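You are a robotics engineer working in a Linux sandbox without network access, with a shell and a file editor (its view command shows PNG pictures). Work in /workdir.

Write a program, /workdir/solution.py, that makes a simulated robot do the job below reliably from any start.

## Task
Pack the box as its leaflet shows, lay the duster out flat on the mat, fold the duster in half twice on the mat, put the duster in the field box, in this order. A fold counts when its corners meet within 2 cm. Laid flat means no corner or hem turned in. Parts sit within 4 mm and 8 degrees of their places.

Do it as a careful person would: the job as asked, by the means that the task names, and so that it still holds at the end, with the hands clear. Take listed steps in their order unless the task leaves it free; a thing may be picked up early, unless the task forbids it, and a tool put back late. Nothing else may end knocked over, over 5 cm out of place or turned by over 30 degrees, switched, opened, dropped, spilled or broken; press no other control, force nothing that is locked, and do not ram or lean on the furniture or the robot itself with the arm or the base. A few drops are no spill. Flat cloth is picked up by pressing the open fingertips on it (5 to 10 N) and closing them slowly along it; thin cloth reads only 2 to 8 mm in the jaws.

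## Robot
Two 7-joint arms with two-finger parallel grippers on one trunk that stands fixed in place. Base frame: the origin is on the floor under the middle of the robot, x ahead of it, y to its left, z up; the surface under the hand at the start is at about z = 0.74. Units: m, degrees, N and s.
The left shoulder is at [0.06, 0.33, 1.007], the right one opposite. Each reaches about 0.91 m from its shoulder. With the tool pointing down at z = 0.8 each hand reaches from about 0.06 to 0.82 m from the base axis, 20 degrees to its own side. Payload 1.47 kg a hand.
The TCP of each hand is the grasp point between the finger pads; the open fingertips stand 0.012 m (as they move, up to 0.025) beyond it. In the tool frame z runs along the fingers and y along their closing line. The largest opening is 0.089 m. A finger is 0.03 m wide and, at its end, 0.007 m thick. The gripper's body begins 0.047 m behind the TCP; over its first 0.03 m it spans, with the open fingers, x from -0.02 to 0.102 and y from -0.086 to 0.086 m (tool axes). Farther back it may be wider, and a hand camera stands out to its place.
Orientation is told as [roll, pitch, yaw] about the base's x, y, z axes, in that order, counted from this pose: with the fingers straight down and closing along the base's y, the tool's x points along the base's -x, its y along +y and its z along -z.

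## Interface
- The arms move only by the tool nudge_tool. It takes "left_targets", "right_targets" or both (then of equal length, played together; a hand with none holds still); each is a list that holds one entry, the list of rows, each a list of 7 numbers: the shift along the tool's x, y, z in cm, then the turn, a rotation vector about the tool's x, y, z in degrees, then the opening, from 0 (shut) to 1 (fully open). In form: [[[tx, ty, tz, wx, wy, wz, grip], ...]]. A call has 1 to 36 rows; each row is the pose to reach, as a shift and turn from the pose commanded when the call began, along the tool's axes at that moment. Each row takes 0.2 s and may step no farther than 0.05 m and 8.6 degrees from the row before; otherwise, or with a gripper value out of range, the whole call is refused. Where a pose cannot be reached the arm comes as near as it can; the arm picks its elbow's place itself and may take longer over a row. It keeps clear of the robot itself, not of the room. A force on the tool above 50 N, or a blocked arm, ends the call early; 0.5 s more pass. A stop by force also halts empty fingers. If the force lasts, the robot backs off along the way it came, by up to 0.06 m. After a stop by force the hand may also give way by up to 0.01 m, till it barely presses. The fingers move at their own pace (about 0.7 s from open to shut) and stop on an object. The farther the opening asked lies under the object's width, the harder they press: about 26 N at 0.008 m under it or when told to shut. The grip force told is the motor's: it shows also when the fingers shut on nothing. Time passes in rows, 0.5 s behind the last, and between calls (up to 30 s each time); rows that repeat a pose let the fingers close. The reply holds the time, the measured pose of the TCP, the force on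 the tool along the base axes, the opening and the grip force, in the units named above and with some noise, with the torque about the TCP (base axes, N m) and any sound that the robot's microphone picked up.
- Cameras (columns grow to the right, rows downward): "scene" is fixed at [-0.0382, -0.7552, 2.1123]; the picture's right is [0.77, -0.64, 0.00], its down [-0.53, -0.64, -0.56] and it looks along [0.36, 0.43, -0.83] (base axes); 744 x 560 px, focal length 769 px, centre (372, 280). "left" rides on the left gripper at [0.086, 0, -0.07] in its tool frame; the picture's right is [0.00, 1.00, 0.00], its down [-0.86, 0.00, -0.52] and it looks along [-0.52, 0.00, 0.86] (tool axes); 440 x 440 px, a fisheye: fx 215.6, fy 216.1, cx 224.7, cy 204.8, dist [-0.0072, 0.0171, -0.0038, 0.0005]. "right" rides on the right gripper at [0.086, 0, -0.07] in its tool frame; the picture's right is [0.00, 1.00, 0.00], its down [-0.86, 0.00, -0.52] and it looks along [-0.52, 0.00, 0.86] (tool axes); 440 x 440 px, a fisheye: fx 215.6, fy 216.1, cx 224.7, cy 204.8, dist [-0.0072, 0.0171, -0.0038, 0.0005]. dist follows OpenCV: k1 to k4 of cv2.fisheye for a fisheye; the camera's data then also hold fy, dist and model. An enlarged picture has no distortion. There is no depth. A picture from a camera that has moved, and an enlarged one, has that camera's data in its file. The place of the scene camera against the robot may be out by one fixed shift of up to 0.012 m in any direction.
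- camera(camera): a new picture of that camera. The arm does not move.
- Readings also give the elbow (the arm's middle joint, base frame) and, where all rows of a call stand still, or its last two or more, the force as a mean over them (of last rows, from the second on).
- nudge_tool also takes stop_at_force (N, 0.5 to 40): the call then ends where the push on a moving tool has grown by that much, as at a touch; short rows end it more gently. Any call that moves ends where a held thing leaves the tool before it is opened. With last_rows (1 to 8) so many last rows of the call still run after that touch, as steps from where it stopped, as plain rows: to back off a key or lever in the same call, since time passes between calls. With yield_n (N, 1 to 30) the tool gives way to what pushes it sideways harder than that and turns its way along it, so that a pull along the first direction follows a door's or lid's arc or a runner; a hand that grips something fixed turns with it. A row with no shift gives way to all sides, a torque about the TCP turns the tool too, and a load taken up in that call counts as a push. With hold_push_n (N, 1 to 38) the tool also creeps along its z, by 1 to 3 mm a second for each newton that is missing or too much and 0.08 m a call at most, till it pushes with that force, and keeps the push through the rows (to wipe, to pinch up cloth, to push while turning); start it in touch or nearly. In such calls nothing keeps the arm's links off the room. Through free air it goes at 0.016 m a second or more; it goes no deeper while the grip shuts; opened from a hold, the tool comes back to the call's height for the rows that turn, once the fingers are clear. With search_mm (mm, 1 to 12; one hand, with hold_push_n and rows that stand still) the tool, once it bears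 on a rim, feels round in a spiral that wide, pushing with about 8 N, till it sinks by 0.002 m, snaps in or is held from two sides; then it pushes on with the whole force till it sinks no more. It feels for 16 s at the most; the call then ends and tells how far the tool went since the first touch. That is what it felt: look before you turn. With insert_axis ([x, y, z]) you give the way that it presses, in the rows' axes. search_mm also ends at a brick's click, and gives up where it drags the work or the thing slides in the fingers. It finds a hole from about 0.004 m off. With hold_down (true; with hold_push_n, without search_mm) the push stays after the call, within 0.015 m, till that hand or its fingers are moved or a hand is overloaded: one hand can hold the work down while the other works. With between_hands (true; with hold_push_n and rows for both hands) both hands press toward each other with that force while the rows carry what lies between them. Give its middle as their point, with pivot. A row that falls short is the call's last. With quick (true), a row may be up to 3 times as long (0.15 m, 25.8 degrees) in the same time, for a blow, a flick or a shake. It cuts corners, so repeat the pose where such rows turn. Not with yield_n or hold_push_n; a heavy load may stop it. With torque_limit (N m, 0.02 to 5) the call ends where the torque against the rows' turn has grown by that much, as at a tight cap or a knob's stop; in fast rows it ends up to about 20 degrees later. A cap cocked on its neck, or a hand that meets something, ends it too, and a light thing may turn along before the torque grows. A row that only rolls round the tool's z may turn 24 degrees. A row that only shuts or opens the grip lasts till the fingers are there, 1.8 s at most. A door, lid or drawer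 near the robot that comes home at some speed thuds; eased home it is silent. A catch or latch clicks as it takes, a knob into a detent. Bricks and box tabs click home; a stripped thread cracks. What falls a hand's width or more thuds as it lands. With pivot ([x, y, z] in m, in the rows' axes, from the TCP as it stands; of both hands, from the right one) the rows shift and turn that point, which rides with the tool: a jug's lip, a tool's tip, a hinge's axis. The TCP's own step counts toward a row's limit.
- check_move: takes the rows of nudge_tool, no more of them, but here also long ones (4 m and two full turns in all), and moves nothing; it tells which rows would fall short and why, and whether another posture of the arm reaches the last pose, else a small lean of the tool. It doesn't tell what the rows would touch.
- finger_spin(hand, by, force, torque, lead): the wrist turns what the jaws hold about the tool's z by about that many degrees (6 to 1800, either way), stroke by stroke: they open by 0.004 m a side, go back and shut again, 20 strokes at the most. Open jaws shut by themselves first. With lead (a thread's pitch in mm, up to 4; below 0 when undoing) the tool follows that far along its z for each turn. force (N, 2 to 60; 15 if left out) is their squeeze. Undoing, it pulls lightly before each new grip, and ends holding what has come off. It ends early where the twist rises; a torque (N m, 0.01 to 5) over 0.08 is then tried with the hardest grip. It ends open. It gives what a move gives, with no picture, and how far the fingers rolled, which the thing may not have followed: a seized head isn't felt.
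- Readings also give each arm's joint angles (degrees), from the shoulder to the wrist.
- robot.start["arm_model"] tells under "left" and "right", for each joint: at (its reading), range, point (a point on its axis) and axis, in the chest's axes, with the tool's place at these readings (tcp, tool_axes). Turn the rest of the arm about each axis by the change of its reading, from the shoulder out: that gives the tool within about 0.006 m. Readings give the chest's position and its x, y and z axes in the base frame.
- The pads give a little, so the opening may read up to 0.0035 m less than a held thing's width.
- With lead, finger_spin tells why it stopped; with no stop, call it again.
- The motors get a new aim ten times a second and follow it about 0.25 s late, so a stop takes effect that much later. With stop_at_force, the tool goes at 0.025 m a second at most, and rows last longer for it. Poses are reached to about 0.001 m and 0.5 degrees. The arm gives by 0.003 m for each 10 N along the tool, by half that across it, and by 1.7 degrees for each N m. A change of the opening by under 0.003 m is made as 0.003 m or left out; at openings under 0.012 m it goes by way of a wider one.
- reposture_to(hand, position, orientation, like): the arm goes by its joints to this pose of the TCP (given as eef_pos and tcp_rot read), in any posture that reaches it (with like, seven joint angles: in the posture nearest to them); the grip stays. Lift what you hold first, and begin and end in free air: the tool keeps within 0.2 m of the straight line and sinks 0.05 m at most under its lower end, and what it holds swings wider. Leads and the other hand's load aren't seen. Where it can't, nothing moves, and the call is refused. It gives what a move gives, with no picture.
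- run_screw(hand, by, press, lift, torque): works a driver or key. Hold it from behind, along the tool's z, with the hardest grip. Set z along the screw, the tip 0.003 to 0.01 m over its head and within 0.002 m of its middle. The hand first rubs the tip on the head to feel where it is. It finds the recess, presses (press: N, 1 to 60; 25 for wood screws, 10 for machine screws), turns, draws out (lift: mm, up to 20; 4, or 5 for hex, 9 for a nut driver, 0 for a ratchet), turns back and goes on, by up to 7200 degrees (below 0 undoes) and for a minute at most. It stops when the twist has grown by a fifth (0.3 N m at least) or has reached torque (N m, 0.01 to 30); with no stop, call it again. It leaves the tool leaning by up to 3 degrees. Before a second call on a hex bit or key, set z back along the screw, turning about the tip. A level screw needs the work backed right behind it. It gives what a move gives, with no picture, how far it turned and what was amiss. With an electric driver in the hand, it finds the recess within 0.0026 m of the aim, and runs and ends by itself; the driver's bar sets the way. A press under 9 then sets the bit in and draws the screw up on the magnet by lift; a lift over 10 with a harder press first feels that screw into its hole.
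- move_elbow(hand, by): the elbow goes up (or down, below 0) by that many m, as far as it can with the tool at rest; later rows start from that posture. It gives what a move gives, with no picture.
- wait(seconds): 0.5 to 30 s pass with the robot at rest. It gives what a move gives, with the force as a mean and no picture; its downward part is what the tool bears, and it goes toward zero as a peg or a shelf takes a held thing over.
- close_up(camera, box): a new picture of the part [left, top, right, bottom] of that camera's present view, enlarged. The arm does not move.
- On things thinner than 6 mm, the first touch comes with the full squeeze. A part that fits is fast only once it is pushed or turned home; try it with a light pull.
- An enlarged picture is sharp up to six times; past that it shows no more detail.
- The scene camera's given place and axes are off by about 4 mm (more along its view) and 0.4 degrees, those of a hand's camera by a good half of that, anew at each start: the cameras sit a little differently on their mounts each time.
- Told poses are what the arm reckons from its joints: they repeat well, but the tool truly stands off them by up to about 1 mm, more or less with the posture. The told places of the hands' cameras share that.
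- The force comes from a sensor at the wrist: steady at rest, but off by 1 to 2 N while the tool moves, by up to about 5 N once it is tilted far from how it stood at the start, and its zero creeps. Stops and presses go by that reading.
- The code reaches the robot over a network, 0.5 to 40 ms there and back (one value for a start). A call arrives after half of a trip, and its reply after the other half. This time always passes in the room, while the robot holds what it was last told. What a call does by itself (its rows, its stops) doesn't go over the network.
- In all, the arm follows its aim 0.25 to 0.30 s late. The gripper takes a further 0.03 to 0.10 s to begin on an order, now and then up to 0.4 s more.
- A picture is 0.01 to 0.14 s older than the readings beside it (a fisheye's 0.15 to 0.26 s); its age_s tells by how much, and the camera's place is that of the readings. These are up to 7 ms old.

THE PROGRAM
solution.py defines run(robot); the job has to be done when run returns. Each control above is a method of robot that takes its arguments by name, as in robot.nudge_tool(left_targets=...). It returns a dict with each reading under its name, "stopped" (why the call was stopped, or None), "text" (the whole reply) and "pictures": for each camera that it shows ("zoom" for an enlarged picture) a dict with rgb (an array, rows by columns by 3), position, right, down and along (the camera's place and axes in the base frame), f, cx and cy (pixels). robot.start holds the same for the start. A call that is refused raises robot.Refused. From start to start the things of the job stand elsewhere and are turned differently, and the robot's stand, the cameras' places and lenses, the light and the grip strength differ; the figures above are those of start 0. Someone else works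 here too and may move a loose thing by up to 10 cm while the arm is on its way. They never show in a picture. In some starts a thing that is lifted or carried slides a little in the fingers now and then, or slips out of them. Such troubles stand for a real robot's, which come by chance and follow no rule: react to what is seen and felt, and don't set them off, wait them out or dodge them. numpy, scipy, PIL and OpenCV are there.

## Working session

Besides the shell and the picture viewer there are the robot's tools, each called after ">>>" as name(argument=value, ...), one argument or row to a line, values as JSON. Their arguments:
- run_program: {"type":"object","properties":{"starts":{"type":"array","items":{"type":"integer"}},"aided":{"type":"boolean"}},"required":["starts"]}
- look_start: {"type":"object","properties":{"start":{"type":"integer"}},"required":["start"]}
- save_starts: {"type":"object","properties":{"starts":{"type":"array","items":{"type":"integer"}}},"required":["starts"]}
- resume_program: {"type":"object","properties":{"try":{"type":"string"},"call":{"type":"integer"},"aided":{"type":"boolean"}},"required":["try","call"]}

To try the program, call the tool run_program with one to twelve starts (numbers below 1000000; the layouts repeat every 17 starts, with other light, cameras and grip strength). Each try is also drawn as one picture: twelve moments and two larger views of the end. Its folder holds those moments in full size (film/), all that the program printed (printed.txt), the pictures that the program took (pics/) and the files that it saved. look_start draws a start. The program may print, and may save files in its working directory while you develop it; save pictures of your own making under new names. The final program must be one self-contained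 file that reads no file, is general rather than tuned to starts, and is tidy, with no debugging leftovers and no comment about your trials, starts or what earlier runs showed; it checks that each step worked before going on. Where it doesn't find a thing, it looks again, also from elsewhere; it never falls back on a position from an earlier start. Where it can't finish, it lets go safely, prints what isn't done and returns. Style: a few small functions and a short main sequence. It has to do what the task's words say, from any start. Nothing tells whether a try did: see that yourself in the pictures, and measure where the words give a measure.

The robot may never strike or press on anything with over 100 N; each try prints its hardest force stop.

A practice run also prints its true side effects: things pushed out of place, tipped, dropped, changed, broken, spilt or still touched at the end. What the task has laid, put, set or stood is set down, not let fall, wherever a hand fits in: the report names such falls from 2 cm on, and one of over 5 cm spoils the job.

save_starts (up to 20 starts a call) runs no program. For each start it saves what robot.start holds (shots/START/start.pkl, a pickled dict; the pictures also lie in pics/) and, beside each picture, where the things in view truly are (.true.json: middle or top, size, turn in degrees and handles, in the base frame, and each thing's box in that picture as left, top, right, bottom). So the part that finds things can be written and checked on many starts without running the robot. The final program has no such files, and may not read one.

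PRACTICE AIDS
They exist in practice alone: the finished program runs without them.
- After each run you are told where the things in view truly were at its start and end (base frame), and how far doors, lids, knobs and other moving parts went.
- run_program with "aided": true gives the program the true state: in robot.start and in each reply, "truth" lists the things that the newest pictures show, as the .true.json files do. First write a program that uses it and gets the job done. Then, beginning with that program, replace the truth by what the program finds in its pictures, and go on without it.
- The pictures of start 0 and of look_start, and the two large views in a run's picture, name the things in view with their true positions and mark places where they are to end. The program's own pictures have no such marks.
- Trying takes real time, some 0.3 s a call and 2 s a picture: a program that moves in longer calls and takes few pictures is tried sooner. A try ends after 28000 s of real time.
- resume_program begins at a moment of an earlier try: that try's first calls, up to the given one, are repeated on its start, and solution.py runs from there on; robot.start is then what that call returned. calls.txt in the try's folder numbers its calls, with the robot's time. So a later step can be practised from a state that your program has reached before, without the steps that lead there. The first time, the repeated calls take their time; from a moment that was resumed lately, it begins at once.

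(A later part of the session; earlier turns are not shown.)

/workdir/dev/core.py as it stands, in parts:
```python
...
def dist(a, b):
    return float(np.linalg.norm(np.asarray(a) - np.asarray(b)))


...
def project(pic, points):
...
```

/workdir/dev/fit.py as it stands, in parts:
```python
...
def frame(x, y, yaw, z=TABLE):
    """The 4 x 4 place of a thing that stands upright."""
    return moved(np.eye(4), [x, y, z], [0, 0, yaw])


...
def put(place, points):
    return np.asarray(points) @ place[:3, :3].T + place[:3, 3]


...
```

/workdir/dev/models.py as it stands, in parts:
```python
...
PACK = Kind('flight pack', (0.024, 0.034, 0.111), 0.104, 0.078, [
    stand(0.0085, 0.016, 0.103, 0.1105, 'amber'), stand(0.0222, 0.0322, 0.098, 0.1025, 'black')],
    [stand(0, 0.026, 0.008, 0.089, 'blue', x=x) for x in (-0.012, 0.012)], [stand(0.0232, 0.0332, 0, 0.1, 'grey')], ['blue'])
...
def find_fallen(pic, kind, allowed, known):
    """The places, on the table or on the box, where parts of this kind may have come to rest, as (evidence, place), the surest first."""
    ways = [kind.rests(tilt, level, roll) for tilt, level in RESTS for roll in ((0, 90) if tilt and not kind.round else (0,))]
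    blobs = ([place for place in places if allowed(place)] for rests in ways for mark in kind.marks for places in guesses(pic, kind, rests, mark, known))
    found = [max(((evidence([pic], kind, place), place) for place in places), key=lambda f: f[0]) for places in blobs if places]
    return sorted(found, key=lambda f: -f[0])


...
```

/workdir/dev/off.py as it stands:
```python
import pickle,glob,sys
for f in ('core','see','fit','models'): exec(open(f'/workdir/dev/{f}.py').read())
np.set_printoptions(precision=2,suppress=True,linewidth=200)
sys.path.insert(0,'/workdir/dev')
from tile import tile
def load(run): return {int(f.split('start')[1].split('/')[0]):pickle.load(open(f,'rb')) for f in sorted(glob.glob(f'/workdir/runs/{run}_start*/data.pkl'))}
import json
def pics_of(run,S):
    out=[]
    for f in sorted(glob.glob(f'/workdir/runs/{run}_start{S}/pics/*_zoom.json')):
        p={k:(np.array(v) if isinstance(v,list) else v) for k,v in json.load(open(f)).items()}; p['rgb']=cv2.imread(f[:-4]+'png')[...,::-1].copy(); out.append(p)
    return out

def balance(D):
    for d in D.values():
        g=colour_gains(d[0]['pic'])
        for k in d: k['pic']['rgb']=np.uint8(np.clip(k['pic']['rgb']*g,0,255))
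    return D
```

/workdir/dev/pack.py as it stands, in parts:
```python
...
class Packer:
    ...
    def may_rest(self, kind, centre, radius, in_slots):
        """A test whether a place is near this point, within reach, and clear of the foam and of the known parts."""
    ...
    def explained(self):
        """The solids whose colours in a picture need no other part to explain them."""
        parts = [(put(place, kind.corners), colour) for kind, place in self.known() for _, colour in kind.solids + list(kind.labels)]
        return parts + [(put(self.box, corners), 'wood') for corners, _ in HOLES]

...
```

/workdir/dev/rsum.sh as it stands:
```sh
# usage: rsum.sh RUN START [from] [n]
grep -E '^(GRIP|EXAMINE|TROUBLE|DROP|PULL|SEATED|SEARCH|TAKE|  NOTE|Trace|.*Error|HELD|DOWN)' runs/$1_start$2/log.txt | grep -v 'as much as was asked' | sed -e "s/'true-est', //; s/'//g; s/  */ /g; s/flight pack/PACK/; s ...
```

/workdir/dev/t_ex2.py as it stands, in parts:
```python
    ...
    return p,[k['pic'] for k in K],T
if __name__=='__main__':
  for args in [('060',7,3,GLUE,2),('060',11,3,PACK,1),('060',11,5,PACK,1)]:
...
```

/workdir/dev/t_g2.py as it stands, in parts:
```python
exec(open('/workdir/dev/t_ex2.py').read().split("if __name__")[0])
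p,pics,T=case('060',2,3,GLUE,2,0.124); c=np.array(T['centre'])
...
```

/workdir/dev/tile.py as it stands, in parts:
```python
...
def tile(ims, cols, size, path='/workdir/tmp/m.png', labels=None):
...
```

```bash
cd /workdir; for s in 4 6 11; do echo "== $s"; sh dev/rsum.sh 061 $s 1 400 | grep -v -E 'SEATED|HELD' | grep -n -A27 -m1 -E 'DROP|TROUBLE' | cut -c1-170; done
```

```text
== 4
5:DROP PACK 0.8
6-TROUBLE dropped on purpose [(flight, [0.573, -0.399, 0.795], 0), (flight, [0.283, -0.144, 0.752], 90)]
7-EXAMINE PACK [ 0.572 -0.399 0.795] 0.88 [ 0.572 -0.399 0.794] tilt 1 ([0.8, -0.1, 1.1], yaw, -0.0, tilt, 0)
8-EXAMINE PACK [ 0.28 -0.143 0.752] 0.85 [ 0.283 -0.144 0.752] tilt 91 ([0.5, -0.3, -0.1], yaw, -48.4, tilt, 90)
9-GRIP PACK True [ 0.572 -0.399 0.841 104.036 0. -0. 0.293] gap 0.0269
10-TAKE [-0.009 -0.193 0.332] [0. 0.1 0.2]
11-DOWN -0.1 [ 0. -0.2 0.6] [0.08, 0.01, 0.0]
12-EXAMINE PACK [ 0.279 -0.143 0.752] 0.87 [ 0.283 -0.144 0.751] tilt 91 ([0.5, 0.2, 1.1], yaw, 68.3, tilt, 90)
13-GRIP PACK False [ 0.291 -0.145 0.766 173.264 0. -0. 0.293] gap 0.0559
14- NOTE ["REACH: row 14 (row 14: the arm would meet the robots body; short by 0.009 m and 0.0 degrees)"]
15-TROUBLE the hand was stopped on its way [(flight, [0.476, -0.323, 0.801], 0), (flight, [0.283, -0.144, 0.752], 90)]
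16-EXAMINE PACK [ 0.28 -0.143 0.752] 0.88 [ 0.282 -0.145 0.749] tilt 90 ([0.9, 0.8, 2.7], yaw, 68.5, tilt, 90)
17-GRIP PACK False [ 0.303 -0.147 0.766 173.095 -0. -0. 0.293] gap 0.0531
18- NOTE ["REACH: row 15 (row 15: the arm would meet the robots body; short by 0.025 m and 0.0 degrees)"]
19-TROUBLE the hand was stopped on its way [(flight, [0.476, -0.323, 0.801], 0), (flight, [0.283, -0.144, 0.752], 90)]
20-EXAMINE PACK [ 0.28 -0.142 0.752] 0.87 [ 0.282 -0.144 0.751] tilt 91 ([0.6, 0.2, 1.0], yaw, 57.3, tilt, 90)
21-GRIP PACK False [ 0.279 -0.144 0.766 173.079 -0. -0. 0.293] gap 0.0564
22- NOTE ["REACH: row 14 (row 14: the arm would meet the robots body; short by 0.019 m and 0.0 degrees)"]
23-TROUBLE the hand was stopped on its way [(flight, [0.476, -0.323, 0.801], 0), (flight, [0.283, -0.144, 0.752], 90)]
24-EXAMINE PACK [ 0.28 -0.143 0.752] 0.87 [ 0.282 -0.144 0.751] tilt 92 ([0.8, 0.1, 0.7], yaw, 42.1, tilt, 90)
25-GRIP PACK False [ 0.291 -0.145 0.766 353.386 -0. 0. 0.293] gap 0.0524
26- NOTE ["REACH: row 8 (row 8: the arm would meet the robots body; short by 0.001 m and 7.0 degrees)"]
27-TROUBLE the hand was stopped on its way [(flight, [0.476, -0.323, 0.801], 0), (flight, [0.283, -0.144, 0.752], 90)]
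28-EXAMINE PACK [ 0.28 -0.142 0.752] 0.88 [ 0.283 -0.144 0.749] tilt 90 ([0.4, 0.2, 2.5], yaw, 17.3, tilt, 90)
29-GRIP PACK False [ 0.315 -0.148 0.766 173.013 -0. -0. 0.293] gap 0.0525
30- NOTE ["REACH: row 15 (row 15: the arm would meet the robots body; short by 0.017 m and 0.0 degrees)"]
31-TROUBLE the hand was stopped on its way [(flight, [0.476, -0.323, 0.801], 0), (flight, [0.283, -0.144, 0.752], 90)]
32-EXAMINE PACK [ 0.28 -0.139 0.752] 0.87 [ 0.283 -0.144 0.751] tilt 91 ([0.5, 0.4, 1.4], yaw, -75.9, tilt, 90)
== 6
4:DROP PACK 1.0
5-TROUBLE dropped on purpose [(flight, [0.563, -0.31, 0.795], 0), (flight, [0.384, -0.363, 0.763], 90)]
6-EXAMINE PACK [ 0.563 -0.308 0.795] 0.89 [ 0.562 -0.311 0.796] tilt 2 ([0.7, 1.0, -0.6], yaw, 1.0, tilt, 0)
7-GRIP PACK True [ 0.562 -0.311 0.841 47.99 0. 0. 0.293] gap 0.0331
8-TAKE [-0.852 -0.316 -0.068] [ 0.1 -0.4 0.2]
9-DROP PACK 0.5
10-TROUBLE dropped on purpose [(flight, [0.526, -0.192, 0.757], 90), (flight, [0.384, -0.363, 0.763], 90)]
11-EXAMINE PACK [ 0.527 -0.19 0.757] 0.91 [ 0.526 -0.191 0.757] tilt 93 ([0.1, -0.7, 0.0], yaw, -0.6, tilt, 90)
12-GRIP PACK False [ 0.525 -0.2 0.769 83.557 0. 0. 0.18 ] gap 0.0296
13-TAKE [-0.306 -0.183 -0.642] [ 0.2 -0.5 0.1]
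14- NOTE [stopped in row 5 (right hand): the held thing left the tool; the commanded pose is now the measured one]
15-TROUBLE the hand was stopped on its way [(flight, [0.519, -0.189, 0.757], 90), (flight, [0.384, -0.363, 0.763], 90)]
16-EXAMINE PACK [ 0.519 -0.187 0.757] 0.91 [ 0.519 -0.188 0.757] tilt 93 ([0.1, -1.3, -0.3], yaw, 0.4, tilt, 90)
17-GRIP PACK False [ 0.518 -0.196 0.769 84.596 -0. 0. 0.18 ] gap 0.0296
18-TAKE [-0.734 -0.827 -0.642] [ 0.4 -0.4 0.2]
19-DOWN 0.0 [ 0.1 -0.1 0.9] [0.05, 0.02, 0.03]
20-EXAMINE PACK [ 0.362 -0.107 0.757] 0.83 [ 0.362 -0.107 0.757] tilt 93 ([0.3, -0.6, 0.0], yaw, -0.4, tilt, 90)
21-TAKE [0.041 0.103 0.439] [-0.4 -0.6 0. ]
22-DOWN -0.0 [-0.3 -0.6 0.7] [0.03, -0.05, -0.04]
23-EXAMINE PACK [ 0.362 -0.106 0.795] 0.81 [ 0.36 -0.106 0.796] tilt 1 ([0.5, -1.1, -1.5], yaw, 0.2, tilt, 0)
24-GRIP PACK True [ 0.36 -0.106 0.841 216.822 0. -0. 0.293] gap 0.1031
25-TAKE [-0.089 -0.031 0.232] [ 0.4 -0.6 0.1]
26-DOWN 0.8 [ 0.4 -0.6 -0.7] [0.08, -0.04, 0.0]
27-TROUBLE the next part is not in sight [(flight, [0.477, -0.324, 0.801], 0), (flight, [0.384, -0.363, 0.763], 90)]
28-TROUBLE the next part is not in sight [(flight, [0.477, -0.324, 0.801], 0), (flight, [0.384, -0.363, 0.763], 90)]
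29-TROUBLE the next part is not in sight [(flight, [0.477, -0.324, 0.801], 0), (flight, [0.384, -0.363, 0.763], 90)]
30-TROUBLE the next part is not in sight [(flight, [0.477, -0.324, 0.801], 0), (flight, [0.384, -0.363, 0.763], 90)]
31-TROUBLE the next part is not in sight [(flight, [0.477, -0.324, 0.801], 0), (flight, [0.384, -0.363, 0.763], 90)]
== 11
9:DROP PACK 1.0
10-TROUBLE dropped on purpose [(flight, [0.593, -0.27, 0.757], 90), (flight, [0.477, -0.324, 0.801], 0)]
11-EXAMINE PACK [ 0.594 -0.269 0.757] 0.77 [ 0.593 -0.271 0.756] tilt 90 ([0.1, 0.7, 1.4], yaw, -0.4, tilt, 90)
12-EXAMINE glue bottle [ 0.684 -0.272 0.755] 0.8 [ 0.678 -0.28 0.757] tilt 87 ([-0.1, -0.3, -2.0], yaw, 0, tilt, 90)
13-GRIP PACK False [ 0.598 -0.263 0.769 56.384 0. 0. 0.18 ] gap 0.0201
14-TAKE [-0.48 -1.147 -0.242] [0. 0.1 0.3]
15-DOWN 0.1 [ 0.1 0. -1.7] [0.0, 0.0, 0.02]
16-EXAMINE PACK [ 0.367 -0.105 0.757] 0.82 [ 0.366 -0.105 0.756] tilt 91 ([0.6, 0.2, 0.5], yaw, -0.8, tilt, 90)
17-TAKE [ 0.349 -0.547 0.539] [0.1 0.4 0. ]
18- NOTE [heard: thud, thud]
19-DROP PACK 1.0
20-TROUBLE dropped on purpose [(flight, [0.278, -0.018, 0.757], 90), (flight, [0.477, -0.324, 0.801], 0)]
21-EXAMINE glue bottle [ 0.686 -0.271 0.755] 0.8 [ 0.678 -0.28 0.756] tilt 88 ([-0.2, -0.3, -1.2], yaw, 0, tilt, 90)
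22-TROUBLE the next part is not in sight [(flight, [0.278, -0.018, 0.757], 90), (flight, [0.477, -0.324, 0.801], 0)]
23-EXAMINE glue bottle [ 0.676 -0.277 0.778] 0.82 [ 0.678 -0.279 0.756] tilt 90 ([-0.2, -0.5, -1.0], yaw, 0, tilt, 90)
24-TROUBLE the next part is not in sight [(flight, [0.278, -0.018, 0.757], 90), (flight, [0.477, -0.324, 0.801], 0)]
25-EXAMINE glue bottle [ 0.676 -0.277 0.778] 0.77 [ 0.678 -0.279 0.754] tilt 90 ([-0.2, -0.6, 1.3], yaw, 0, tilt, 90)
26-TROUBLE the next part is not in sight [(flight, [0.278, -0.018, 0.757], 90), (flight, [0.477, -0.324, 0.801], 0)]
27-EXAMINE glue bottle [ 0.685 -0.272 0.755] 0.77 [ 0.679 -0.279 0.756] tilt 88 ([-0.5, -0.5, -1.0], yaw, 0, tilt, 90)
28-EXAMINE PACK [ 0.511 -0.359 0.782] 0.52 [ 0.493 -0.312 0.769] tilt 92 ([-16.1, -11.6, 32.3], yaw, -63.6, tilt, 0)
29-TROUBLE the next part is not in sight [(flight, [0.278, -0.018, 0.757], 90), (flight, [0.477, -0.324, 0.801], 0)]
30-EXAMINE glue bottle [ 0.676 -0.278 0.778] 0.82 [ 0.677 -0.28 0.755] tilt 90 ([0.5, -0.4, 0.1], yaw, 0, tilt, 90)
31-TROUBLE the next part is not in sight [(flight, [0.278, -0.018, 0.757], 90), (flight, [0.477, -0.324, 0.801], 0)]
32-EXAMINE glue bottle [ 0.674 -0.276 0.778] 0.78 [ 0.678 -0.279 0.755] tilt 89 ([-0.2, -0.7, -0.0], yaw, 0, tilt, 90)
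33-TROUBLE the next part is not in sight [(flight, [0.278, -0.018, 0.757], 90), (flight, [0.477, -0.324, 0.801], 0)]
34-EXAMINE glue bottle [ 0.676 -0.277 0.778] 0.79 [ 0.679 -0.279 0.756] tilt 86 ([-0.5, -0.6, -1.5], yaw, 0, tilt, 90)
35-TROUBLE the next part is not in sight [(flight, [0.278, -0.018, 0.757], 90), (flight, [0.477, -0.324, 0.801], 0)]
36-EXAMINE glue bottle [ 0.674 -0.277 0.778] 0.81 [ 0.678 -0.28 0.756] tilt 90 ([0.2, 0.0, -1.4], yaw, 0, tilt, 90)
```

```bash
cd /workdir; grep -n -B3 -A1 -m2 "robot's body" runs/061_start4/log.txt | cut -c1-330 | sed 's/l \[.*| r/r/'; cat > dev/t_sv4.py <<'EOF'
exec(open('/workdir/dev/t_ex2.py').read().split("if __name__")[0])
ims=[];L=[]
for s,packed in ((6,1),(11,1)):
    K=[k for k in pickle.load(open(f'/workdir/runs/061_start{s}/data.pkl','rb')) if k['name']=='survey'][-8:]
    p=Packer(None,np.array([0.482,0.024])); p.box=frame(0.375,-0.421,0); p.packed=packed
    c={6:[0.384,-0.363,0.763],11:[0.278,-0.018,0.757]}[s]
    for i,k in enumerate(K):
        pic=k['pic']; uv=project(pic,np.array(c))
        if (uv>0).all() and (uv<440).all():
            F=find_fallen(pic,PACK,p.may_rest(PACK,np.array(c),0.3,True),p.explained())
            print(s,i,[(n,round(sc,2),round(1000*dist(put(q,PACK.middle)[:2],c[:2]))) for n,(sc,q) in enumerate(F) if n<2 or dist(put(q,PACK.middle)[:2],c[:2])<0.05][:7])
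            im=pic['rgb'].copy(); cv2.circle(im,tuple(int(v) for v in uv),60,(255,0,0),1); ims.append(im); L.append(f'{s} {i}')
tile(ims,4,(400,400),labels=L)
EOF
python3 dev/t_sv4.py
```

```text
117-EXAMINE flight pack [ 0.279 -0.143  0.752] 0.87 [ 0.283 -0.144  0.751] tilt 91 ('true-est', [0.5, 0.2, 1.1], 'yaw', 68.3, 'tilt', 90)
118-GRIP flight pack False [  0.291  -0.145   0.766 173.264   0.     -0.      0.293] gap 0.0559
119-  [187s sim 106.6] 19 rows r [0.2909, -0.1445, 0.9537] [0.1, 0.1, 173.3] F [0.0, -0.3, 0.4] w 0.0472 e [0.03, -0.05, 0.91] q7 -29
120:  NOTE ["right hand out of reach, approached as far as the arm can: row 14 (row 14: the arm would meet the robot's body; short by 0.009 m and 0.0 degrees)"]
121-short {'right': (array([  0.291,  -0.144,   0.954, 173.3  ,   0.088,  -0.111,   0.519]), array([  0.291,  -0.145,   0.795, 173.264,   0.   ,   0.   ,   0.519]))}
--
157-EXAMINE flight pack [ 0.28  -0.143  0.752] 0.88 [ 0.282 -0.145  0.749] tilt 90 ('true-est', [0.9, 0.8, 2.7], 'yaw', 68.5, 'tilt', 90)
158-GRIP flight pack False [  0.303  -0.147   0.766 173.095  -0.     -0.      0.293] gap 0.0531
159-  [237s sim 140.3] 19 rows r [0.3031, -0.1474, 0.9399] [0.1, -0.3, 173.0] F [-0.1, -0.3, 0.4] w 0.0476 e [0.03, -0.05, 0.91] q7 -27
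160:  NOTE ["right hand out of reach, approached as far as the arm can: row 15 (row 15: the arm would meet the robot's body; short by 0.025 m and 0.0 degrees)"]
161-short {'right': (array([  0.303,  -0.147,   0.94 , 173.   ,  -0.31 ,  -0.063,   0.519]), array([  0.303,  -0.147,   0.795, 173.095,  -0.   ,  -0.   ,   0.519]))}
6 0 [(0, 0.44, 299), (1, 0.37, 279)]
6 2 [(0, 0.32, 257), (1, 0.31, 292)]
6 3 [(0, 0.38, 294), (1, 0.38, 291)]
6 4 [(0, 0.48, 275), (1, 0.44, 297)]
6 5 []
6 6 [(0, 0.44, 291), (1, 0.44, 282), (11, 0.37, 23), (23, 0.32, 37), (28, 0.26, 25), (29, 0.24, 32), (30, 0.24, 39)]
11 1 [(0, 0.4, 19), (1, 0.37, 22), (3, 0.29, 27), (4, 0.27, 23), (5, 0.14, 19), (6, 0.13, 20), (7, 0.11, 31)]
11 7 [(0, 0.41, 28), (1, 0.37, 76), (2, 0.34, 23), (3, 0.31, 24), (4, 0.27, 24), (5, 0.27, 27), (6, 0.2, 36)]
```

View /workdir/tmp/m.png

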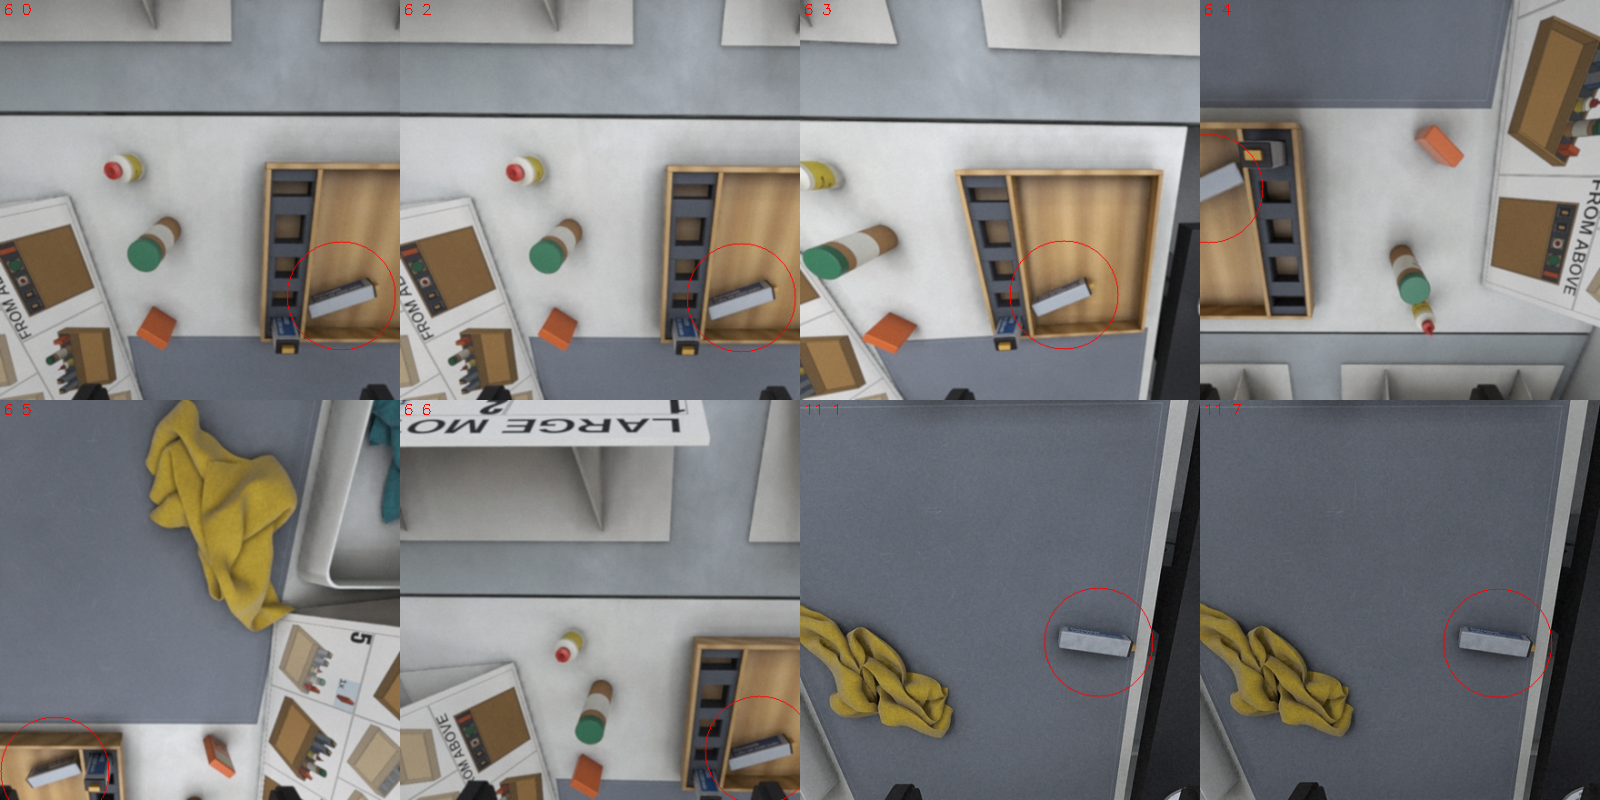

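```bash
cd /workdir; sed -n 60,122p runs/061_start4/log.txt | grep -E '^  \[|EXAM|GRIP' | sed 's/l \[.*| r/r/; s/F \[[^]]*\]//' | cut -c1-150;  for s in 8 9; do echo "== $s"; sh dev/rsum.sh 061 $s 1 400 | grep -v -E 'SEATED|HELD|TAKE' | grep -n -A44 -m1 -E 'DROP|TROUBLE' | cut -c1-150; done
```

```text
  [103s sim 52.9] 5 rows r [0.5726, -0.399, 0.975] [-0.2, 0.1, 89.7]  w 0.0532 e [0.15, -0.38, 1.29] q7 89
  [109s sim 55.2] 9 rows r [0.5726, -0.4, 0.9751] [0.2, 0.2, -107.8]  w 0.0532 e [0.15, -0.41, 1.28] q7 -68
  [110s sim 56.4] 3 rows r [0.5715, -0.3981, 0.9747] [-0.4, 0.0, -89.9]  w 0.0532 e [0.15, -0.42, 1.27] q7 -83
EXAMINE flight pack [ 0.572 -0.399  0.795] 0.88 [ 0.572 -0.399  0.794] tilt 1 ('true-est', [0.8, -0.1, 1.1], 'yaw', -0.0, 'tilt', 0)
  [118s sim 60.3] 9 rows r [0.3935, -0.4632, 1.124] [4.8, -4.0, 107.3]  w 0.0856 e [0.12, -0.2, 1.27] q7 25
  [121s sim 61.5] 3 rows r [0.3744, -0.4721, 1.1396] [6.7, -3.2, 90.3]  w 0.0888 e [0.13, -0.19, 1.26] q7 37
  [126s sim 63.9] 7 rows r [0.2811, -0.1429, 0.9742] [13.7, 11.7, 91.4]  w 0.0536 e [-0.04, -0.05, 1.05] q7 66
  [130s sim 66.2] 9 rows r [0.2802, -0.1425, 0.975] [-9.8, -15.6, -106.7]  w 0.0536 e [-0.05, -0.07, 1.08] q7 -91
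  [132s sim 67.4] 3 rows r [0.2801, -0.1427, 0.9751] [-14.3, -11.8, -88.6]  w 0.0536 e [-0.05, -0.06, 1.08] q7 -109
EXAMINE flight pack [ 0.28  -0.143  0.752] 0.85 [ 0.283 -0.144  0.752] tilt 91 ('true-est', [0.5, -0.3, -0.1], 'yaw', -48.4, 'tilt', 90)
GRIP flight pack True [  0.572  -0.399   0.841 104.036   0.     -0.      0.293] gap 0.0269
  [140s sim 73.8] 21 rows r [0.5586, -0.3877, 0.9756] [0.5, 0.0, 111.4]  w 0.0476 e [0.27, -0.13, 1.07] q7 16
  [142s sim 75.2] 4 rows r [0.572, -0.399, 0.8819] [0.0, 0.1, 104.2]  w 0.0476 e [0.27, -0.12, 1.02] q7 22
  [144s sim 77.3] 1 rows r [0.5722, -0.3991, 0.8416] [0.0, 0.2, 104.3]  w 0.0476 e [0.27, -0.12, 1.0] q7 22
  [146s sim 79.0] 2 rows r [0.5721, -0.3991, 0.8417] [0.0, 0.2, 104.2]  w 0.034 e [0.27, -0.12, 1.0] q7 22
  [150s sim 81.6] 10 rows r [0.4761, -0.323, 0.9174] [0.1, 0.0, 89.9]  w 0.034 e [0.19, -0.06, 1.0] q7 36
  [153s sim 82.7] 2 rows r [0.4761, -0.3231, 0.8878] [-0.1, 0.4, 90.0]  w 0.034 e [0.18, -0.06, 0.99] q7 37
  [156s sim 85.3] 9 rows r [0.4755, -0.3231, 0.8478] [-0.1, 0.3, 89.9]  w 0.034 e [0.17, -0.05, 0.99] q7 38
  [158s sim 86.2] 1 rows r [0.4754, -0.3231, 0.8478] [-0.1, 0.3, 89.9]  w 0.0464 e [0.17, -0.05, 0.99] q7 38
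  [159s sim 87.8] 5 rows r [0.4763, -0.323, 0.9403] [0.2, 0.3, 90.0]  w 0.0464 e [0.19, -0.06, 1.03] q7 37
  [162s sim 89.4] 5 rows r [0.5393, -0.4828, 1.1394] [0.0, -0.1, 90.1]  w 0.0888 e [0.28, -0.23, 1.18] q7 34
  [165s sim 91.8] 8 rows r [0.3426, -0.0551, 1.1406] [0.0, -0.1, 90.1]  w 0.0888 e [0.09, -0.04, 1.09] q7 71
  [169s sim 94.1] 8 rows r [0.5392, -0.4832, 1.1395] [0.0, 0.0, 89.9]  w 0.0888 e [0.28, -0.23, 1.18] q7 35
  [172s sim 95.7] 4 rows r [0.3744, -0.4709, 1.1402] [6.2, -2.8, 89.7]  w 0.0888 e [0.25, -0.17, 1.17] q7 13
  [176s sim 98.1] 7 rows r [0.2782, -0.1431, 0.9753] [14.1, 11.8, 91.7]  w 0.0528 e [0.02, -0.04, 0.98] q7 53
  [179s sim 100.5] 9 rows r [0.2801, -0.1417, 0.9753] [-10.2, -15.6, -106.3]  w 0.0532 e [0.02, -0.04, 0.98] q7 -108
  [180s sim 101.6] 3 rows r [0.2798, -0.1432, 0.9751] [-13.9, -11.7, -89.1]  w 0.0528 e [0.02, -0.04, 0.98] q7 -126
EXAMINE flight pack [ 0.279 -0.143  0.752] 0.87 [ 0.283 -0.144  0.751] tilt 91 ('true-est', [0.5, 0.2, 1.1], 'yaw', 68.3, 'tilt', 90)
GRIP flight pack False [  0.291  -0.145   0.766 173.264   0.     -0.      0.293] gap 0.0559
  [187s sim 106.6] 19 rows r [0.2909, -0.1445, 0.9537] [0.1, 0.1, 173.3]  w 0.0472 e [0.03, -0.05, 0.91] q7 -29
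== 8
8:DROP PACK 0.2
9-TROUBLE dropped on purpose [(flight, [0.477, -0.224, 0.801], 0), (flight, [0.573, -0.171, 0.752], 90)]
10-EXAMINE glue bottle [ 0.622 -0.254 0.778] 0.79 [ 0.621 -0.242 0.755] tilt 89 ([-0.8, -0.1, -0.2], yaw, 0, tilt, 90)
11-EXAMINE PACK [ 0.574 -0.17 0.752] 0.89 [ 0.573 -0.171 0.751] tilt 91 ([-0.4, 0.1, 1.0], yaw, -78.8, tilt, 90)
12-GRIP propeller tube True [ 0.639 -0.19 0.868 87.069 0. 0. 0.349] gap 0.0651
13-GRIP propeller tube True [ 0.64 -0.19 0.868 86.095 0. 0. 0.349] gap 0.0654
14-DOWN 28.0 [-0.2 -0.2 0.5] [0.05, -0.03, 0.01]
15- NOTE [REACH: row 2 (row 2: the arm is stretched; short by 0.01 m and 0.0 degrees)]
16-EXAMINE glue bottle [ 0.623 -0.253 0.778] 0.84 [ 0.621 -0.241 0.756] tilt 89 ([-0.9, -0.6, -0.9], yaw, 0, tilt, 90)
17-EXAMINE PACK [ 0.576 -0.171 0.752] 0.89 [ 0.573 -0.171 0.75 ] tilt 91 ([-0.3, 0.1, 2.0], yaw, -22.5, tilt, 90)
18-EXAMINE propeller tube [0.399 0.27 0.789] 0.54 [0.398 0.265 0.821] tilt 23 ([1.9, 21.5, -14.1], yaw, 0, tilt, 0)
19-GRIP PACK False [ 0.57 -0.179 0.766 247.938 -0. 0. 0.293] gap 0.0132
20-DOWN 0.3 [ 0.4 -0.5 -1.3] [0.08, 0.06, -0.01]
21-EXAMINE PACK [ 0.36 -0.003 0.752] 0.87 [ 0.36 -0.003 0.751] tilt 91 ([1.2, 1.0, 1.0], yaw, 9.1, tilt, 90)
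22-DOWN 0.7 [ 0.8 -0.4 -0.1] [0.09, 0.07, -0.02]
23-EXAMINE glue bottle [ 0.623 -0.252 0.778] 0.82 [ 0.621 -0.242 0.755] tilt 89 ([-1.0, 0.4, 0.2], yaw, 0, tilt, 90)
24-EXAMINE PACK [ 0.361 -0.003 0.795] 0.82 [ 0.36 -0.003 0.796] tilt 1 ([0.3, 0.2, -1.3], yaw, -0.1, tilt, 0)
25-EXAMINE propeller tube [0.398 0.268 0.789] 0.54 [0.399 0.264 0.821] tilt 24 ([1.0, 23.0, -14.5], yaw, 0, tilt, 0)
26-GRIP PACK True [ 0.36 -0.003 0.841 137.078 -0. -0. 0.293] gap 0.1031
27- NOTE [heard: thud, stopped in row 9 (right hand): the held thing left the tool; the commanded pose is now the measured one]
28-TROUBLE the hand was stopped on its way [(flight, [0.477, -0.224, 0.801], 0), (flight, [0.538, -0.099, 0.758], 90)]
29-EXAMINE glue bottle [ 0.622 -0.254 0.778] 0.82 [ 0.621 -0.242 0.755] tilt 89 ([-1.3, 0.5, 0.3], yaw, 0, tilt, 90)
30-EXAMINE PACK [ 0.525 -0.13 0.797] 0.85 [ 0.537 -0.101 0.758] tilt 91 ([0.9, 1.5, -1.3], yaw, -0.5, tilt, 90)
31-EXAMINE propeller tube [0.398 0.267 0.789] 0.54 [0.405 0.266 0.822] tilt 22 ([-4.7, 20.8, -15.2], yaw, 0, tilt, 0)
32-GRIP PACK False [ 0.53 -0.105 0.769 211.474 -0. -0. 0.18 ] gap 0.0379
33-DOWN 0.0 [ 0.4 -0.4 -1.4] [0.07, 0.06, 0.01]
34-EXAMINE PACK [ 0.36 -0.003 0.757] 0.83 [ 0.36 -0.003 0.757] tilt 92 ([0.1, 1.1, 0.4], yaw, 0.1, tilt, 90)
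35-DOWN -0.1 [ 0.5 -0.8 0.6] [0.1, 0.13, 0.0]
36-EXAMINE glue bottle [ 0.623 -0.252 0.778] 0.82 [ 0.621 -0.242 0.756] tilt 89 ([-1.3, 0.4, -0.6], yaw, 0, tilt, 90)
37-EXAMINE PACK [ 0.51 -0.249 0.782] 0.33 [ 0.475 -0.21 0.784] tilt 59 ([1.9, -14.4, 16.6], yaw, -50.3, tilt, 0)
38-EXAMINE PACK [ 0.36 -0.004 0.795] 0.81 [ 0.36 -0.004 0.796] tilt 0 ([-0.3, 0.8, -1.5], yaw, 0.5, tilt, 0)
39-EXAMINE propeller tube [0.398 0.267 0.789] 0.55 [0.398 0.264 0.821] tilt 23 ([2.0, 22.6, -14.0], yaw, 0, tilt, 0)
40-GRIP PACK True [ 0.36 -0.004 0.841 227.465 -0. 0. 0.293] gap 0.1031
41-DOWN 1.2 [ 0.8 -0.9 1. ] [0.1, 0.1, 0.02]
42-EXAMINE glue bottle [ 0.622 -0.252 0.778] 0.82 [ 0.622 -0.243 0.754] tilt 89 ([-1.6, 0.5, 1.3], yaw, 0, tilt, 90)
43-EXAMINE propeller tube [0.398 0.268 0.789] 0.56 [0.399 0.268 0.815] tilt 16 ([1.4, 18.6, -7.7], yaw, 0, tilt, 0)
44-GRIP glue bottle False [ 0.6 -0.242 0.766 179.372 -0. 0. 0.282] gap 0.0627
45-DOWN -0.3 [ 0.7 -0.7 0.7] [0.15, 0.07, 0.01]
46-EXAMINE glue bottle [ 0.36 -0.003 0.755] 0.8 [0.373 0.012 0.756] tilt 87 ([1.9, 0.0, -1.1], yaw, 0, tilt, 90)
47-DOWN 1.7 [ 0.5 -0.8 0.5] [0.09, 0.09, 0.02]
== 9
4:DROP PACK 0.5
5-TROUBLE dropped on purpose [(flight, [0.493, -0.355, 0.798], 90), (flight, [0.504, -0.59, 0.795], 0)]
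6-EXAMINE PACK [ 0.503 -0.59 0.795] 0.93 [ 0.505 -0.59 0.795] tilt 0 ([-0.5, 0.3, 0.1], yaw, -0.3, tilt, 0)
7-EXAMINE PACK [ 0.491 -0.352 0.792] 0.89 [ 0.492 -0.355 0.796] tilt 91 ([1.5, 0.2, 1.6], yaw, 30.7, tilt, 90)
8-EXAMINE propeller tube [ 0.573 -0.295 0.789] 0.86 [ 0.58 -0.265 0.757] tilt 91 ([-0.4, -1.1, 0.6], yaw, 0, tilt, 90)
9-GRIP PACK False [ 0.505 -0.59 0.842 264.252 0. 0. 0.18 ] gap 0.0326
10- NOTE [heard: thud, stopped in row 25 (right hand): the held thing left the tool; the commanded pose is now the measured one]
11-TROUBLE the hand was stopped on its way [(flight, [0.493, -0.355, 0.798], 90), (flight, [0.384, -0.166, 0.796], 0)]
12-EXAMINE PACK [ 0.492 -0.352 0.792] 0.88 [ 0.492 -0.355 0.797] tilt 91 ([1.5, -0.0, 1.5], yaw, 31.0, tilt, 90)
13-EXAMINE propeller tube [ 0.58 -0.262 0.758] 0.84 [ 0.58 -0.265 0.759] tilt 92 ([-0.4, -0.9, -0.6], yaw, 0, tilt, 90)
14-EXAMINE PACK [ 0.383 -0.166 0.795] 0.8 [ 0.384 -0.164 0.795] tilt 2 ([0.1, -1.7, -0.1], yaw, -0.6, tilt, 0)
15-GRIP PACK True [ 0.384 -0.164 0.841 200.653 -0. -0. 0.293] gap 0.0794
16- NOTE [heard: thud, stopped in row 11 (right hand): the held thing left the tool; the commanded pose is now the measured one]
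17-TROUBLE the hand was stopped on its way [(flight, [0.493, -0.356, 0.798], 90), (flight, [0.44, -0.243, 0.76], 87)]
18-EXAMINE PACK [ 0.494 -0.352 0.792] 0.86 [ 0.492 -0.356 0.795] tilt 90 ([1.3, -0.4, 2.7], yaw, -19.4, tilt, 90)
19-EXAMINE PACK [ 0.435 -0.237 0.757] 0.71 [ 0.433 -0.235 0.757] tilt 92 ([-0.7, 0.1, 0.1], yaw, 0.1, tilt, 90)
20-EXAMINE propeller tube [ 0.575 -0.294 0.789] 0.86 [ 0.581 -0.265 0.758] tilt 91 ([-0.6, -1.1, -0.0], yaw, 0, tilt, 90)
21-GRIP PACK False [ 0.426 -0.23 0.769 324.896 -0. 0. 0.18 ] gap 0.0124
22-DROP PACK 1.0
23-TROUBLE dropped on purpose [(flight, [0.493, -0.356, 0.798], 90), (flight, [0.368, -0.12, 0.757], 90)]
24-EXAMINE PACK [ 0.492 -0.352 0.792] 0.88 [ 0.492 -0.355 0.798] tilt 91 ([1.3, -0.6, 0.1], yaw, 40.2, tilt, 90)
25-EXAMINE propeller tube [ 0.574 -0.294 0.789] 0.86 [ 0.581 -0.265 0.758] tilt 92 ([-0.6, -0.9, -0.3], yaw, 0, tilt, 90)
26-EXAMINE PACK [ 0.382 -0.107 0.797] 0.87 [ 0.368 -0.121 0.756] tilt 92 ([-0.0, 0.6, 0.8], yaw, -0.1, tilt, 90)
27-GRIP PACK False [ 0.371 -0.129 0.769 113.083 0. -0. 0.18 ] gap 0.0515
28-TROUBLE the part is not in the jaws [(flight, [0.493, -0.356, 0.798], 90), (flight, [0.41, -0.047, 0.757], 90)]
29-EXAMINE PACK [ 0.493 -0.352 0.792] 0.89 [ 0.492 -0.355 0.795] tilt 90 ([1.3, -0.6, 2.6], yaw, 22.2, tilt, 90)
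30-EXAMINE propeller tube [ 0.575 -0.295 0.789] 0.86 [ 0.581 -0.265 0.758] tilt 92 ([-0.8, -1.2, 0.4], yaw, 0, tilt, 90)
31-EXAMINE PACK [ 0.418 -0.045 0.782] 0.88 [ 0.409 -0.047 0.756] tilt 91 ([0.6, 0.4, 1.5], yaw, -0.2, tilt, 90)
32-GRIP PACK False [ 0.413 -0.055 0.769 112.225 0. -0. 0.18 ] gap 0.1144
33-DOWN 0.0 [-1.4 0.1 1.7] [-0.17, -0.13, -0.03]
34-EXAMINE PACK [ 0.364 -0.111 0.757] 0.84 [ 0.364 -0.111 0.756] tilt 91 ([-0.4, 0.3, 1.4], yaw, -0.1, tilt, 90)
35- NOTE [stopped in row 1 (right hand): the held thing left the tool; the commanded pose is now the measured one]
36-TROUBLE the hand was stopped on its way [(flight, [0.493, -0.356, 0.798], 90), (flight, [0.331, -0.118, 0.752], 90)]
37-EXAMINE PACK [ 0.493 -0.352 0.792] 0.89 [ 0.492 -0.355 0.796] tilt 90 ([1.4, -0.8, 1.6], yaw, 8.1, tilt, 90)
38-EXAMINE propeller tube [ 0.581 -0.262 0.758] 0.84 [ 0.58 -0.265 0.758] tilt 92 ([-0.4, -1.1, 0.2], yaw, 0, tilt, 90)
39-EXAMINE PACK [ 0.332 -0.118 0.752] 0.88 [ 0.331 -0.118 0.751] tilt 91 ([-0.0, -0.4, 1.1], yaw, 76.9, tilt, 90)
40-GRIP PACK False [ 0.338 -0.123 0.766 144.509 -0. 0. 0.293] gap 0.0808
41-DOWN 0.4 [-0.3 -0.4 0.6] [-0.02, -0.14, 0.01]
42-EXAMINE PACK [ 0.364 -0.111 0.752] 0.89 [ 0.364 -0.11 0.752] tilt 92 ([0.1, 0.0, 0.1], yaw, -29.7, tilt, 90)
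43- NOTE [stopped in row 2 (right hand): the held thing left the tool; the commanded pose is now the measured one]
44-TROUBLE the hand was stopped on its way [(flight, [0.493, -0.356, 0.798], 90), (flight, [0.391, -0.089, 0.757], 90)]
45-EXAMINE PACK [ 0.492 -0.353 0.792] 0.9 [ 0.492 -0.355 0.795] tilt 90 ([1.0, -0.6, 2.6], yaw, -86.8, tilt, 90)
46-EXAMINE propeller tube [ 0.58 -0.262 0.758] 0.84 [ 0.58 -0.265 0.758] tilt 92 ([-0.4, -0.9, 0.0], yaw, 0, tilt, 90)
47-EXAMINE PACK [ 0.389 -0.088 0.757] 0.89 [ 0.391 -0.089 0.756] tilt 92 ([0.2, -0.2, 1.3], yaw, -0.6, tilt, 90)
48-GRIP PACK False [ 0.392 -0.097 0.769 100.606 -0. 0. 0.18 ] gap 0.0821
```

```bash
cd /workdir; grep -n "left the tool\|not in the jaws" runs/061_start*/log.txt | cut -c1-110; n=$(grep -n "not in the jaws" runs/061_start9/log.txt | head -1 | cut -d: -f1); sed -n "$((n-8)),$((n))p" runs/061_start9/log.txt | sed 's/l \[.*| r/r/' | cut -c1-190; for n in $(grep -n "row [12] (right hand): the held" runs/061_start9/log.txt | cut -d: -f1); do echo; sed -n "$((n-9)),$((n))p" runs/061_start9/log.txt | sed 's/l \[.*| r/r/' | cut -c1-190; done; grep -n "elbow" dev/cloth.py
```

```text
runs/061_start0/log.txt:392:  NOTE ['heard: thud', 'stopped in row 11 (right hand): the held thing left the to
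runs/061_start2/log.txt:208:  NOTE ['stopped in row 2 (right hand): the held thing left the tool; the commande
runs/061_start3/log.txt:220:TROUBLE the part is not in the jaws [('flight', [0.522, -0.212, 0.757], 90), ('fli
runs/061_start6/log.txt:147:  NOTE ['stopped in row 5 (right hand): the held thing left the tool; the commande
runs/061_start8/log.txt:309:  NOTE ['heard: thud', 'stopped in row 9 (right hand): the held thing left the too
runs/061_start9/log.txt:87:  NOTE ['heard: thud', 'stopped in row 25 (right hand): the held thing left the too
runs/061_start9/log.txt:157:  NOTE ['heard: thud', 'stopped in row 11 (right hand): the held thing left the to
runs/061_start9/log.txt:277:TROUBLE the part is not in the jaws [('flight', [0.493, -0.356, 0.798], 90), ('fli
runs/061_start9/log.txt:360:  NOTE ['stopped in row 1 (right hand): the held thing left the tool; the commande
runs/061_start9/log.txt:454:  NOTE ['stopped in row 2 (right hand): the held thing left the tool; the commande
  [404s sim 249.9] 3 rows r [0.382, -0.1075, 0.9742] [0.0, 0.0, 90.3] F [-0.2, -0.1, 0.0] w 0.0532 e [-0.03, -0.22, 1.27] q7 100
  picture TRUTH [[0.536, 0.104, 0.741], [0.478, 0.043, 0.741], [0.647, -0.127, 0.741], [0.701, 0.019, 0.741]] open 0.22 top 0.803
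EXAMINE flight pack [ 0.382 -0.107  0.797] 0.87 [ 0.368 -0.121  0.756] tilt 92 ('true-est', [-0.0, 0.6, 0.8], 'yaw', -0.1, 'tilt', 90)
GRIP flight pack False [  0.371  -0.129   0.769 113.083   0.     -0.      0.18 ] gap 0.0515
  [411s sim 253.4] 8 rows r [0.3706, -0.1278, 0.8069] [0.4, 0.1, 113.0] F [0.3, 0.2, 0.1] w 0.0359 e [0.07, -0.26, 1.3] q7 88
  [415s sim 255.6] 1 rows r [0.372, -0.1288, 0.7679] [-0.1, 0.0, 113.0] F [0.1, 0.0, 0.4] w 0.0359 e [0.09, -0.23, 1.28] q7 79
TAKE [ 0.546 -0.22  -0.842] [0.1 0.  0.4]
  [416s sim 256.7] 2 rows r [0.372, -0.1287, 0.768] [-0.1, 0.0, 113.0] F [0.1, 0.1, 0.4] w 0.0159 e [0.09, -0.23, 1.28] q7 79
TROUBLE the part is not in the jaws [('flight', [0.493, -0.356, 0.798], 90), ('flight', [0.41, -0.047, 0.757], 90)]

  picture TRUTH [[0.536, 0.104, 0.741], [0.478, 0.043, 0.741], [0.647, -0.127, 0.741], [0.701, 0.019, 0.741]] open 0.22 top 0.803
EXAMINE flight pack [ 0.364 -0.111  0.757] 0.84 [ 0.364 -0.111  0.756] tilt 91 ('true-est', [-0.4, 0.3, 1.4], 'yaw', -0.1, 'tilt', 90)
  [555s sim 331.5] 26 rows r [0.3228, -0.0544, 0.8038] [-0.1, 50.4, 126.2] F [-0.5, -0.2, 0.5] w 0.0356 e [0.19, -0.22, 1.25] q7 161
  [560s sim 334.3] 2 rows r [0.3473, -0.0881, 0.7704] [0.0, 49.8, 126.2] F [-0.3, -0.1, 0.2] w 0.0356 e [0.21, -0.22, 1.24] q7 162
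TAKE [-0.23  -0.01   1.139] [-0.3 -0.1  0.2]
  [561s sim 335.4] 2 rows r [0.3473, -0.0882, 0.7703] [0.1, 49.9, 126.2] F [-0.4, -0.4, -0.1] w 0.024 e [0.21, -0.22, 1.24] q7 162
  [563s sim 336.4] 2 rows r [0.3476, -0.0883, 0.8405] [-0.1, 49.8, 126.1] F [-0.4, -0.3, -0.1] w 0.0243 e [0.16, -0.25, 1.28] q7 153
CARRY 0.86
  [564s sim 336.9] 17 rows r [0.3472, -0.0879, 0.8452] [0.0, 49.8, 126.2] F [-0.3, 0.3, -0.2] w 0.0157 e [0.16, -0.25, 1.28] q7 152
  NOTE ['stopped in row 1 (right hand): the held thing left the tool; the commanded pose is now the measured one']

  [701s sim 418.4] 9 rows r [0.3639, -0.1112, 0.9749] [-0.6, -0.8, -107.8] F [-0.2, -0.3, 0.5] w 0.0537 e [0.03, -0.36, 1.3] q7 -35
  [702s sim 419.6] 3 rows r [0.3641, -0.1112, 0.9749] [-1.0, -0.5, -90.0] F [-0.4, -0.1, 0.1] w 0.0537 e [0.04, -0.36, 1.3] q7 -53
  picture TRUTH [[0.536, 0.104, 0.741], [0.478, 0.043, 0.741], [0.647, -0.127, 0.741], [0.701, 0.019, 0.741]] open 0.22 top 0.803
EXAMINE flight pack [ 0.364 -0.111  0.752] 0.89 [ 0.364 -0.11   0.752] tilt 92 ('true-est', [0.1, 0.0, 0.1], 'yaw', -29.7, 'tilt', 90)
  [714s sim 427.2] 26 rows r [0.3259, -0.0568, 0.7999] [-0.1, 50.2, 126.0] F [-0.4, -0.2, 0.2] w 0.0475 e [0.17, -0.21, 1.26] q7 158
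  [718s sim 429.7] 2 rows r [0.3476, -0.087, 0.7698] [-0.1, 50.1, 126.0] F [-0.1, -0.2, 0.5] w 0.0475 e [0.18, -0.21, 1.25] q7 160
TAKE [0.348 0.113 0.844] [-0.1 -0.2  0.5]
  [721s sim 431.4] 2 rows r [0.3477, -0.0871, 0.7702] [-0.2, 49.9, 126.0] F [-0.1, 0.0, 1.4] w 0.034 e [0.18, -0.21, 1.25] q7 160
  [723s sim 432.6] 2 rows r [0.3475, -0.0871, 0.8393] [0.2, 49.8, 126.0] F [-0.2, -0.6, 0.3] w 0.0259 e [0.14, -0.24, 1.28] q7 151
  NOTE ['stopped in row 2 (right hand): the held thing left the tool; the commanded pose is now the measured one']
110:        # Close to its shoulder an arm swings its elbow out, the left one toward the wall beside the mat.
```

```bash
cd /workdir; cat > dev/slips.py <<'EOF'
import glob,re,sys,collections
C=collections.Counter(); 
for f in sorted(glob.glob('/workdir/runs/0[56]?_start*/log.txt')):
    run=f.split('/')[-2]
    if int(run[:3])<int(sys.argv[1]): continue
    kind=None; seq=[]; prev=''; last=''
    for l in open(f):
        if l.startswith('GRIP'): kind=l.split()[1][:4]
        if l.startswith('  ['): prev,last=last,l
        if l.startswith('CARRY'): C[kind,'carry']+=1; seq.append(kind[0])
        if 'left the tool' in l:
            C[kind,'slip']+=1; t=float(re.search(r'sim ([\d.]+)',last)[1]); z=re.search(r'\| r \[([^\]]*)\]',last)[1].split(', ')[2]
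            seq.append(f"<{kind} t{t:.0f} row{re.search(r'row (\d+)',l)[1]} z{z[:5]}>")
    if any('<' in s for s in seq): print(run,''.join(seq))
print(C)
EOF
python3 dev/slips.py 55; grep -h "grip_force" runs/061_start9/calls.txt | head -2; head -c 600 runs/061_start9/calls.txt
```

```text
057_start6 ffgp<prop t76 row7 z0.930>
058_start22 ff<flig t45 row5 z0.980>
058_start24 ffffgpc<cell t150 row21 z0.932>c
058_start28 f<flig t26 row7 z1.008>ffgpcc<cell t149 row23 z0.981>c
058_start32 ff<flig t42 row4 z0.919>
059_start22 <None t24 row5 z0.990>
059_start24 <None t64 row5 z0.95>
059_start25 <None t40 row4 z0.978>
060_start0 fff<flig t297 row7 z0.796>ff
060_start1 f<flig t43 row4 z0.969>fffff
060_start3 f<flig t96 row12 z0.987><flig t146 row4 z0.979>ff<flig t238 row4 z0.875>ff
060_start6 <flig t26 row5 z0.985><flig t91 row4 z0.977>f<flig t159 row26 z0.799>ff<flig t305 row4 z0.849>ff<flig t445 row4 z0.796>
060_start9 f<flig t94 row4 z0.917>fff
061_start0 fffffff<flig t382 row11 z0.987>fgpc
061_start2 ffg<glue t201 row2 z0.839>gggpcc
061_start6 f<flig t131 row5 z0.798>fff
061_start8 fpff<flig t283 row9 z0.958>fffgg
061_start9 f<flig t81 row25 z0.941>f<flig t145 row11 z0.942>ff<flig t337 row1 z0.845>f<flig t433 row2 z0.839>ff
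Counter({('flig', 'carry'): 128, ('glue', 'carry'): 35, ('prop', 'carry'): 23, ('cell', 'carry'): 23, ('flig', 'slip'): 21, (None, 'slip'): 3, ('cell', 'slip'): 2, ('prop', 'slip'): 1, ('glue', 'slip'): 1})
1 2.4 s nudge_tool
2 4.5 s nudge_tool
3 4.6 s close_up
4 6.5 s nudge_tool
5 8.5 s nudge_tool
6 8.5 s close_up
7 11.1 s nudge_tool
8 12.2 s nudge_tool
9 12.3 s close_up
10 14.6 s nudge_tool
11 15.8 s nudge_tool
12 15.8 s close_up
13 17.5 s nudge_tool
14 17.5 s close_up
15 19.4 s nudge_tool
16 19.5 s close_up
17 20.7 s nudge_tool
18 22.9 s nudge_tool
19 24.6 s nudge_tool
20 27.0 s nudge_tool
21 28.6 s nudge_tool
22 28.6 s camera
23 29.6 s nudge_tool
24 31.4 s nudge_tool
25 32.7 s nudge_tool
26 32.8 s close_up
27 35.2 s nudge_tool
28 36.4 s nudge_tool
29 36.4 s close_up
30 38.8 s nudge_tool
31 39
```

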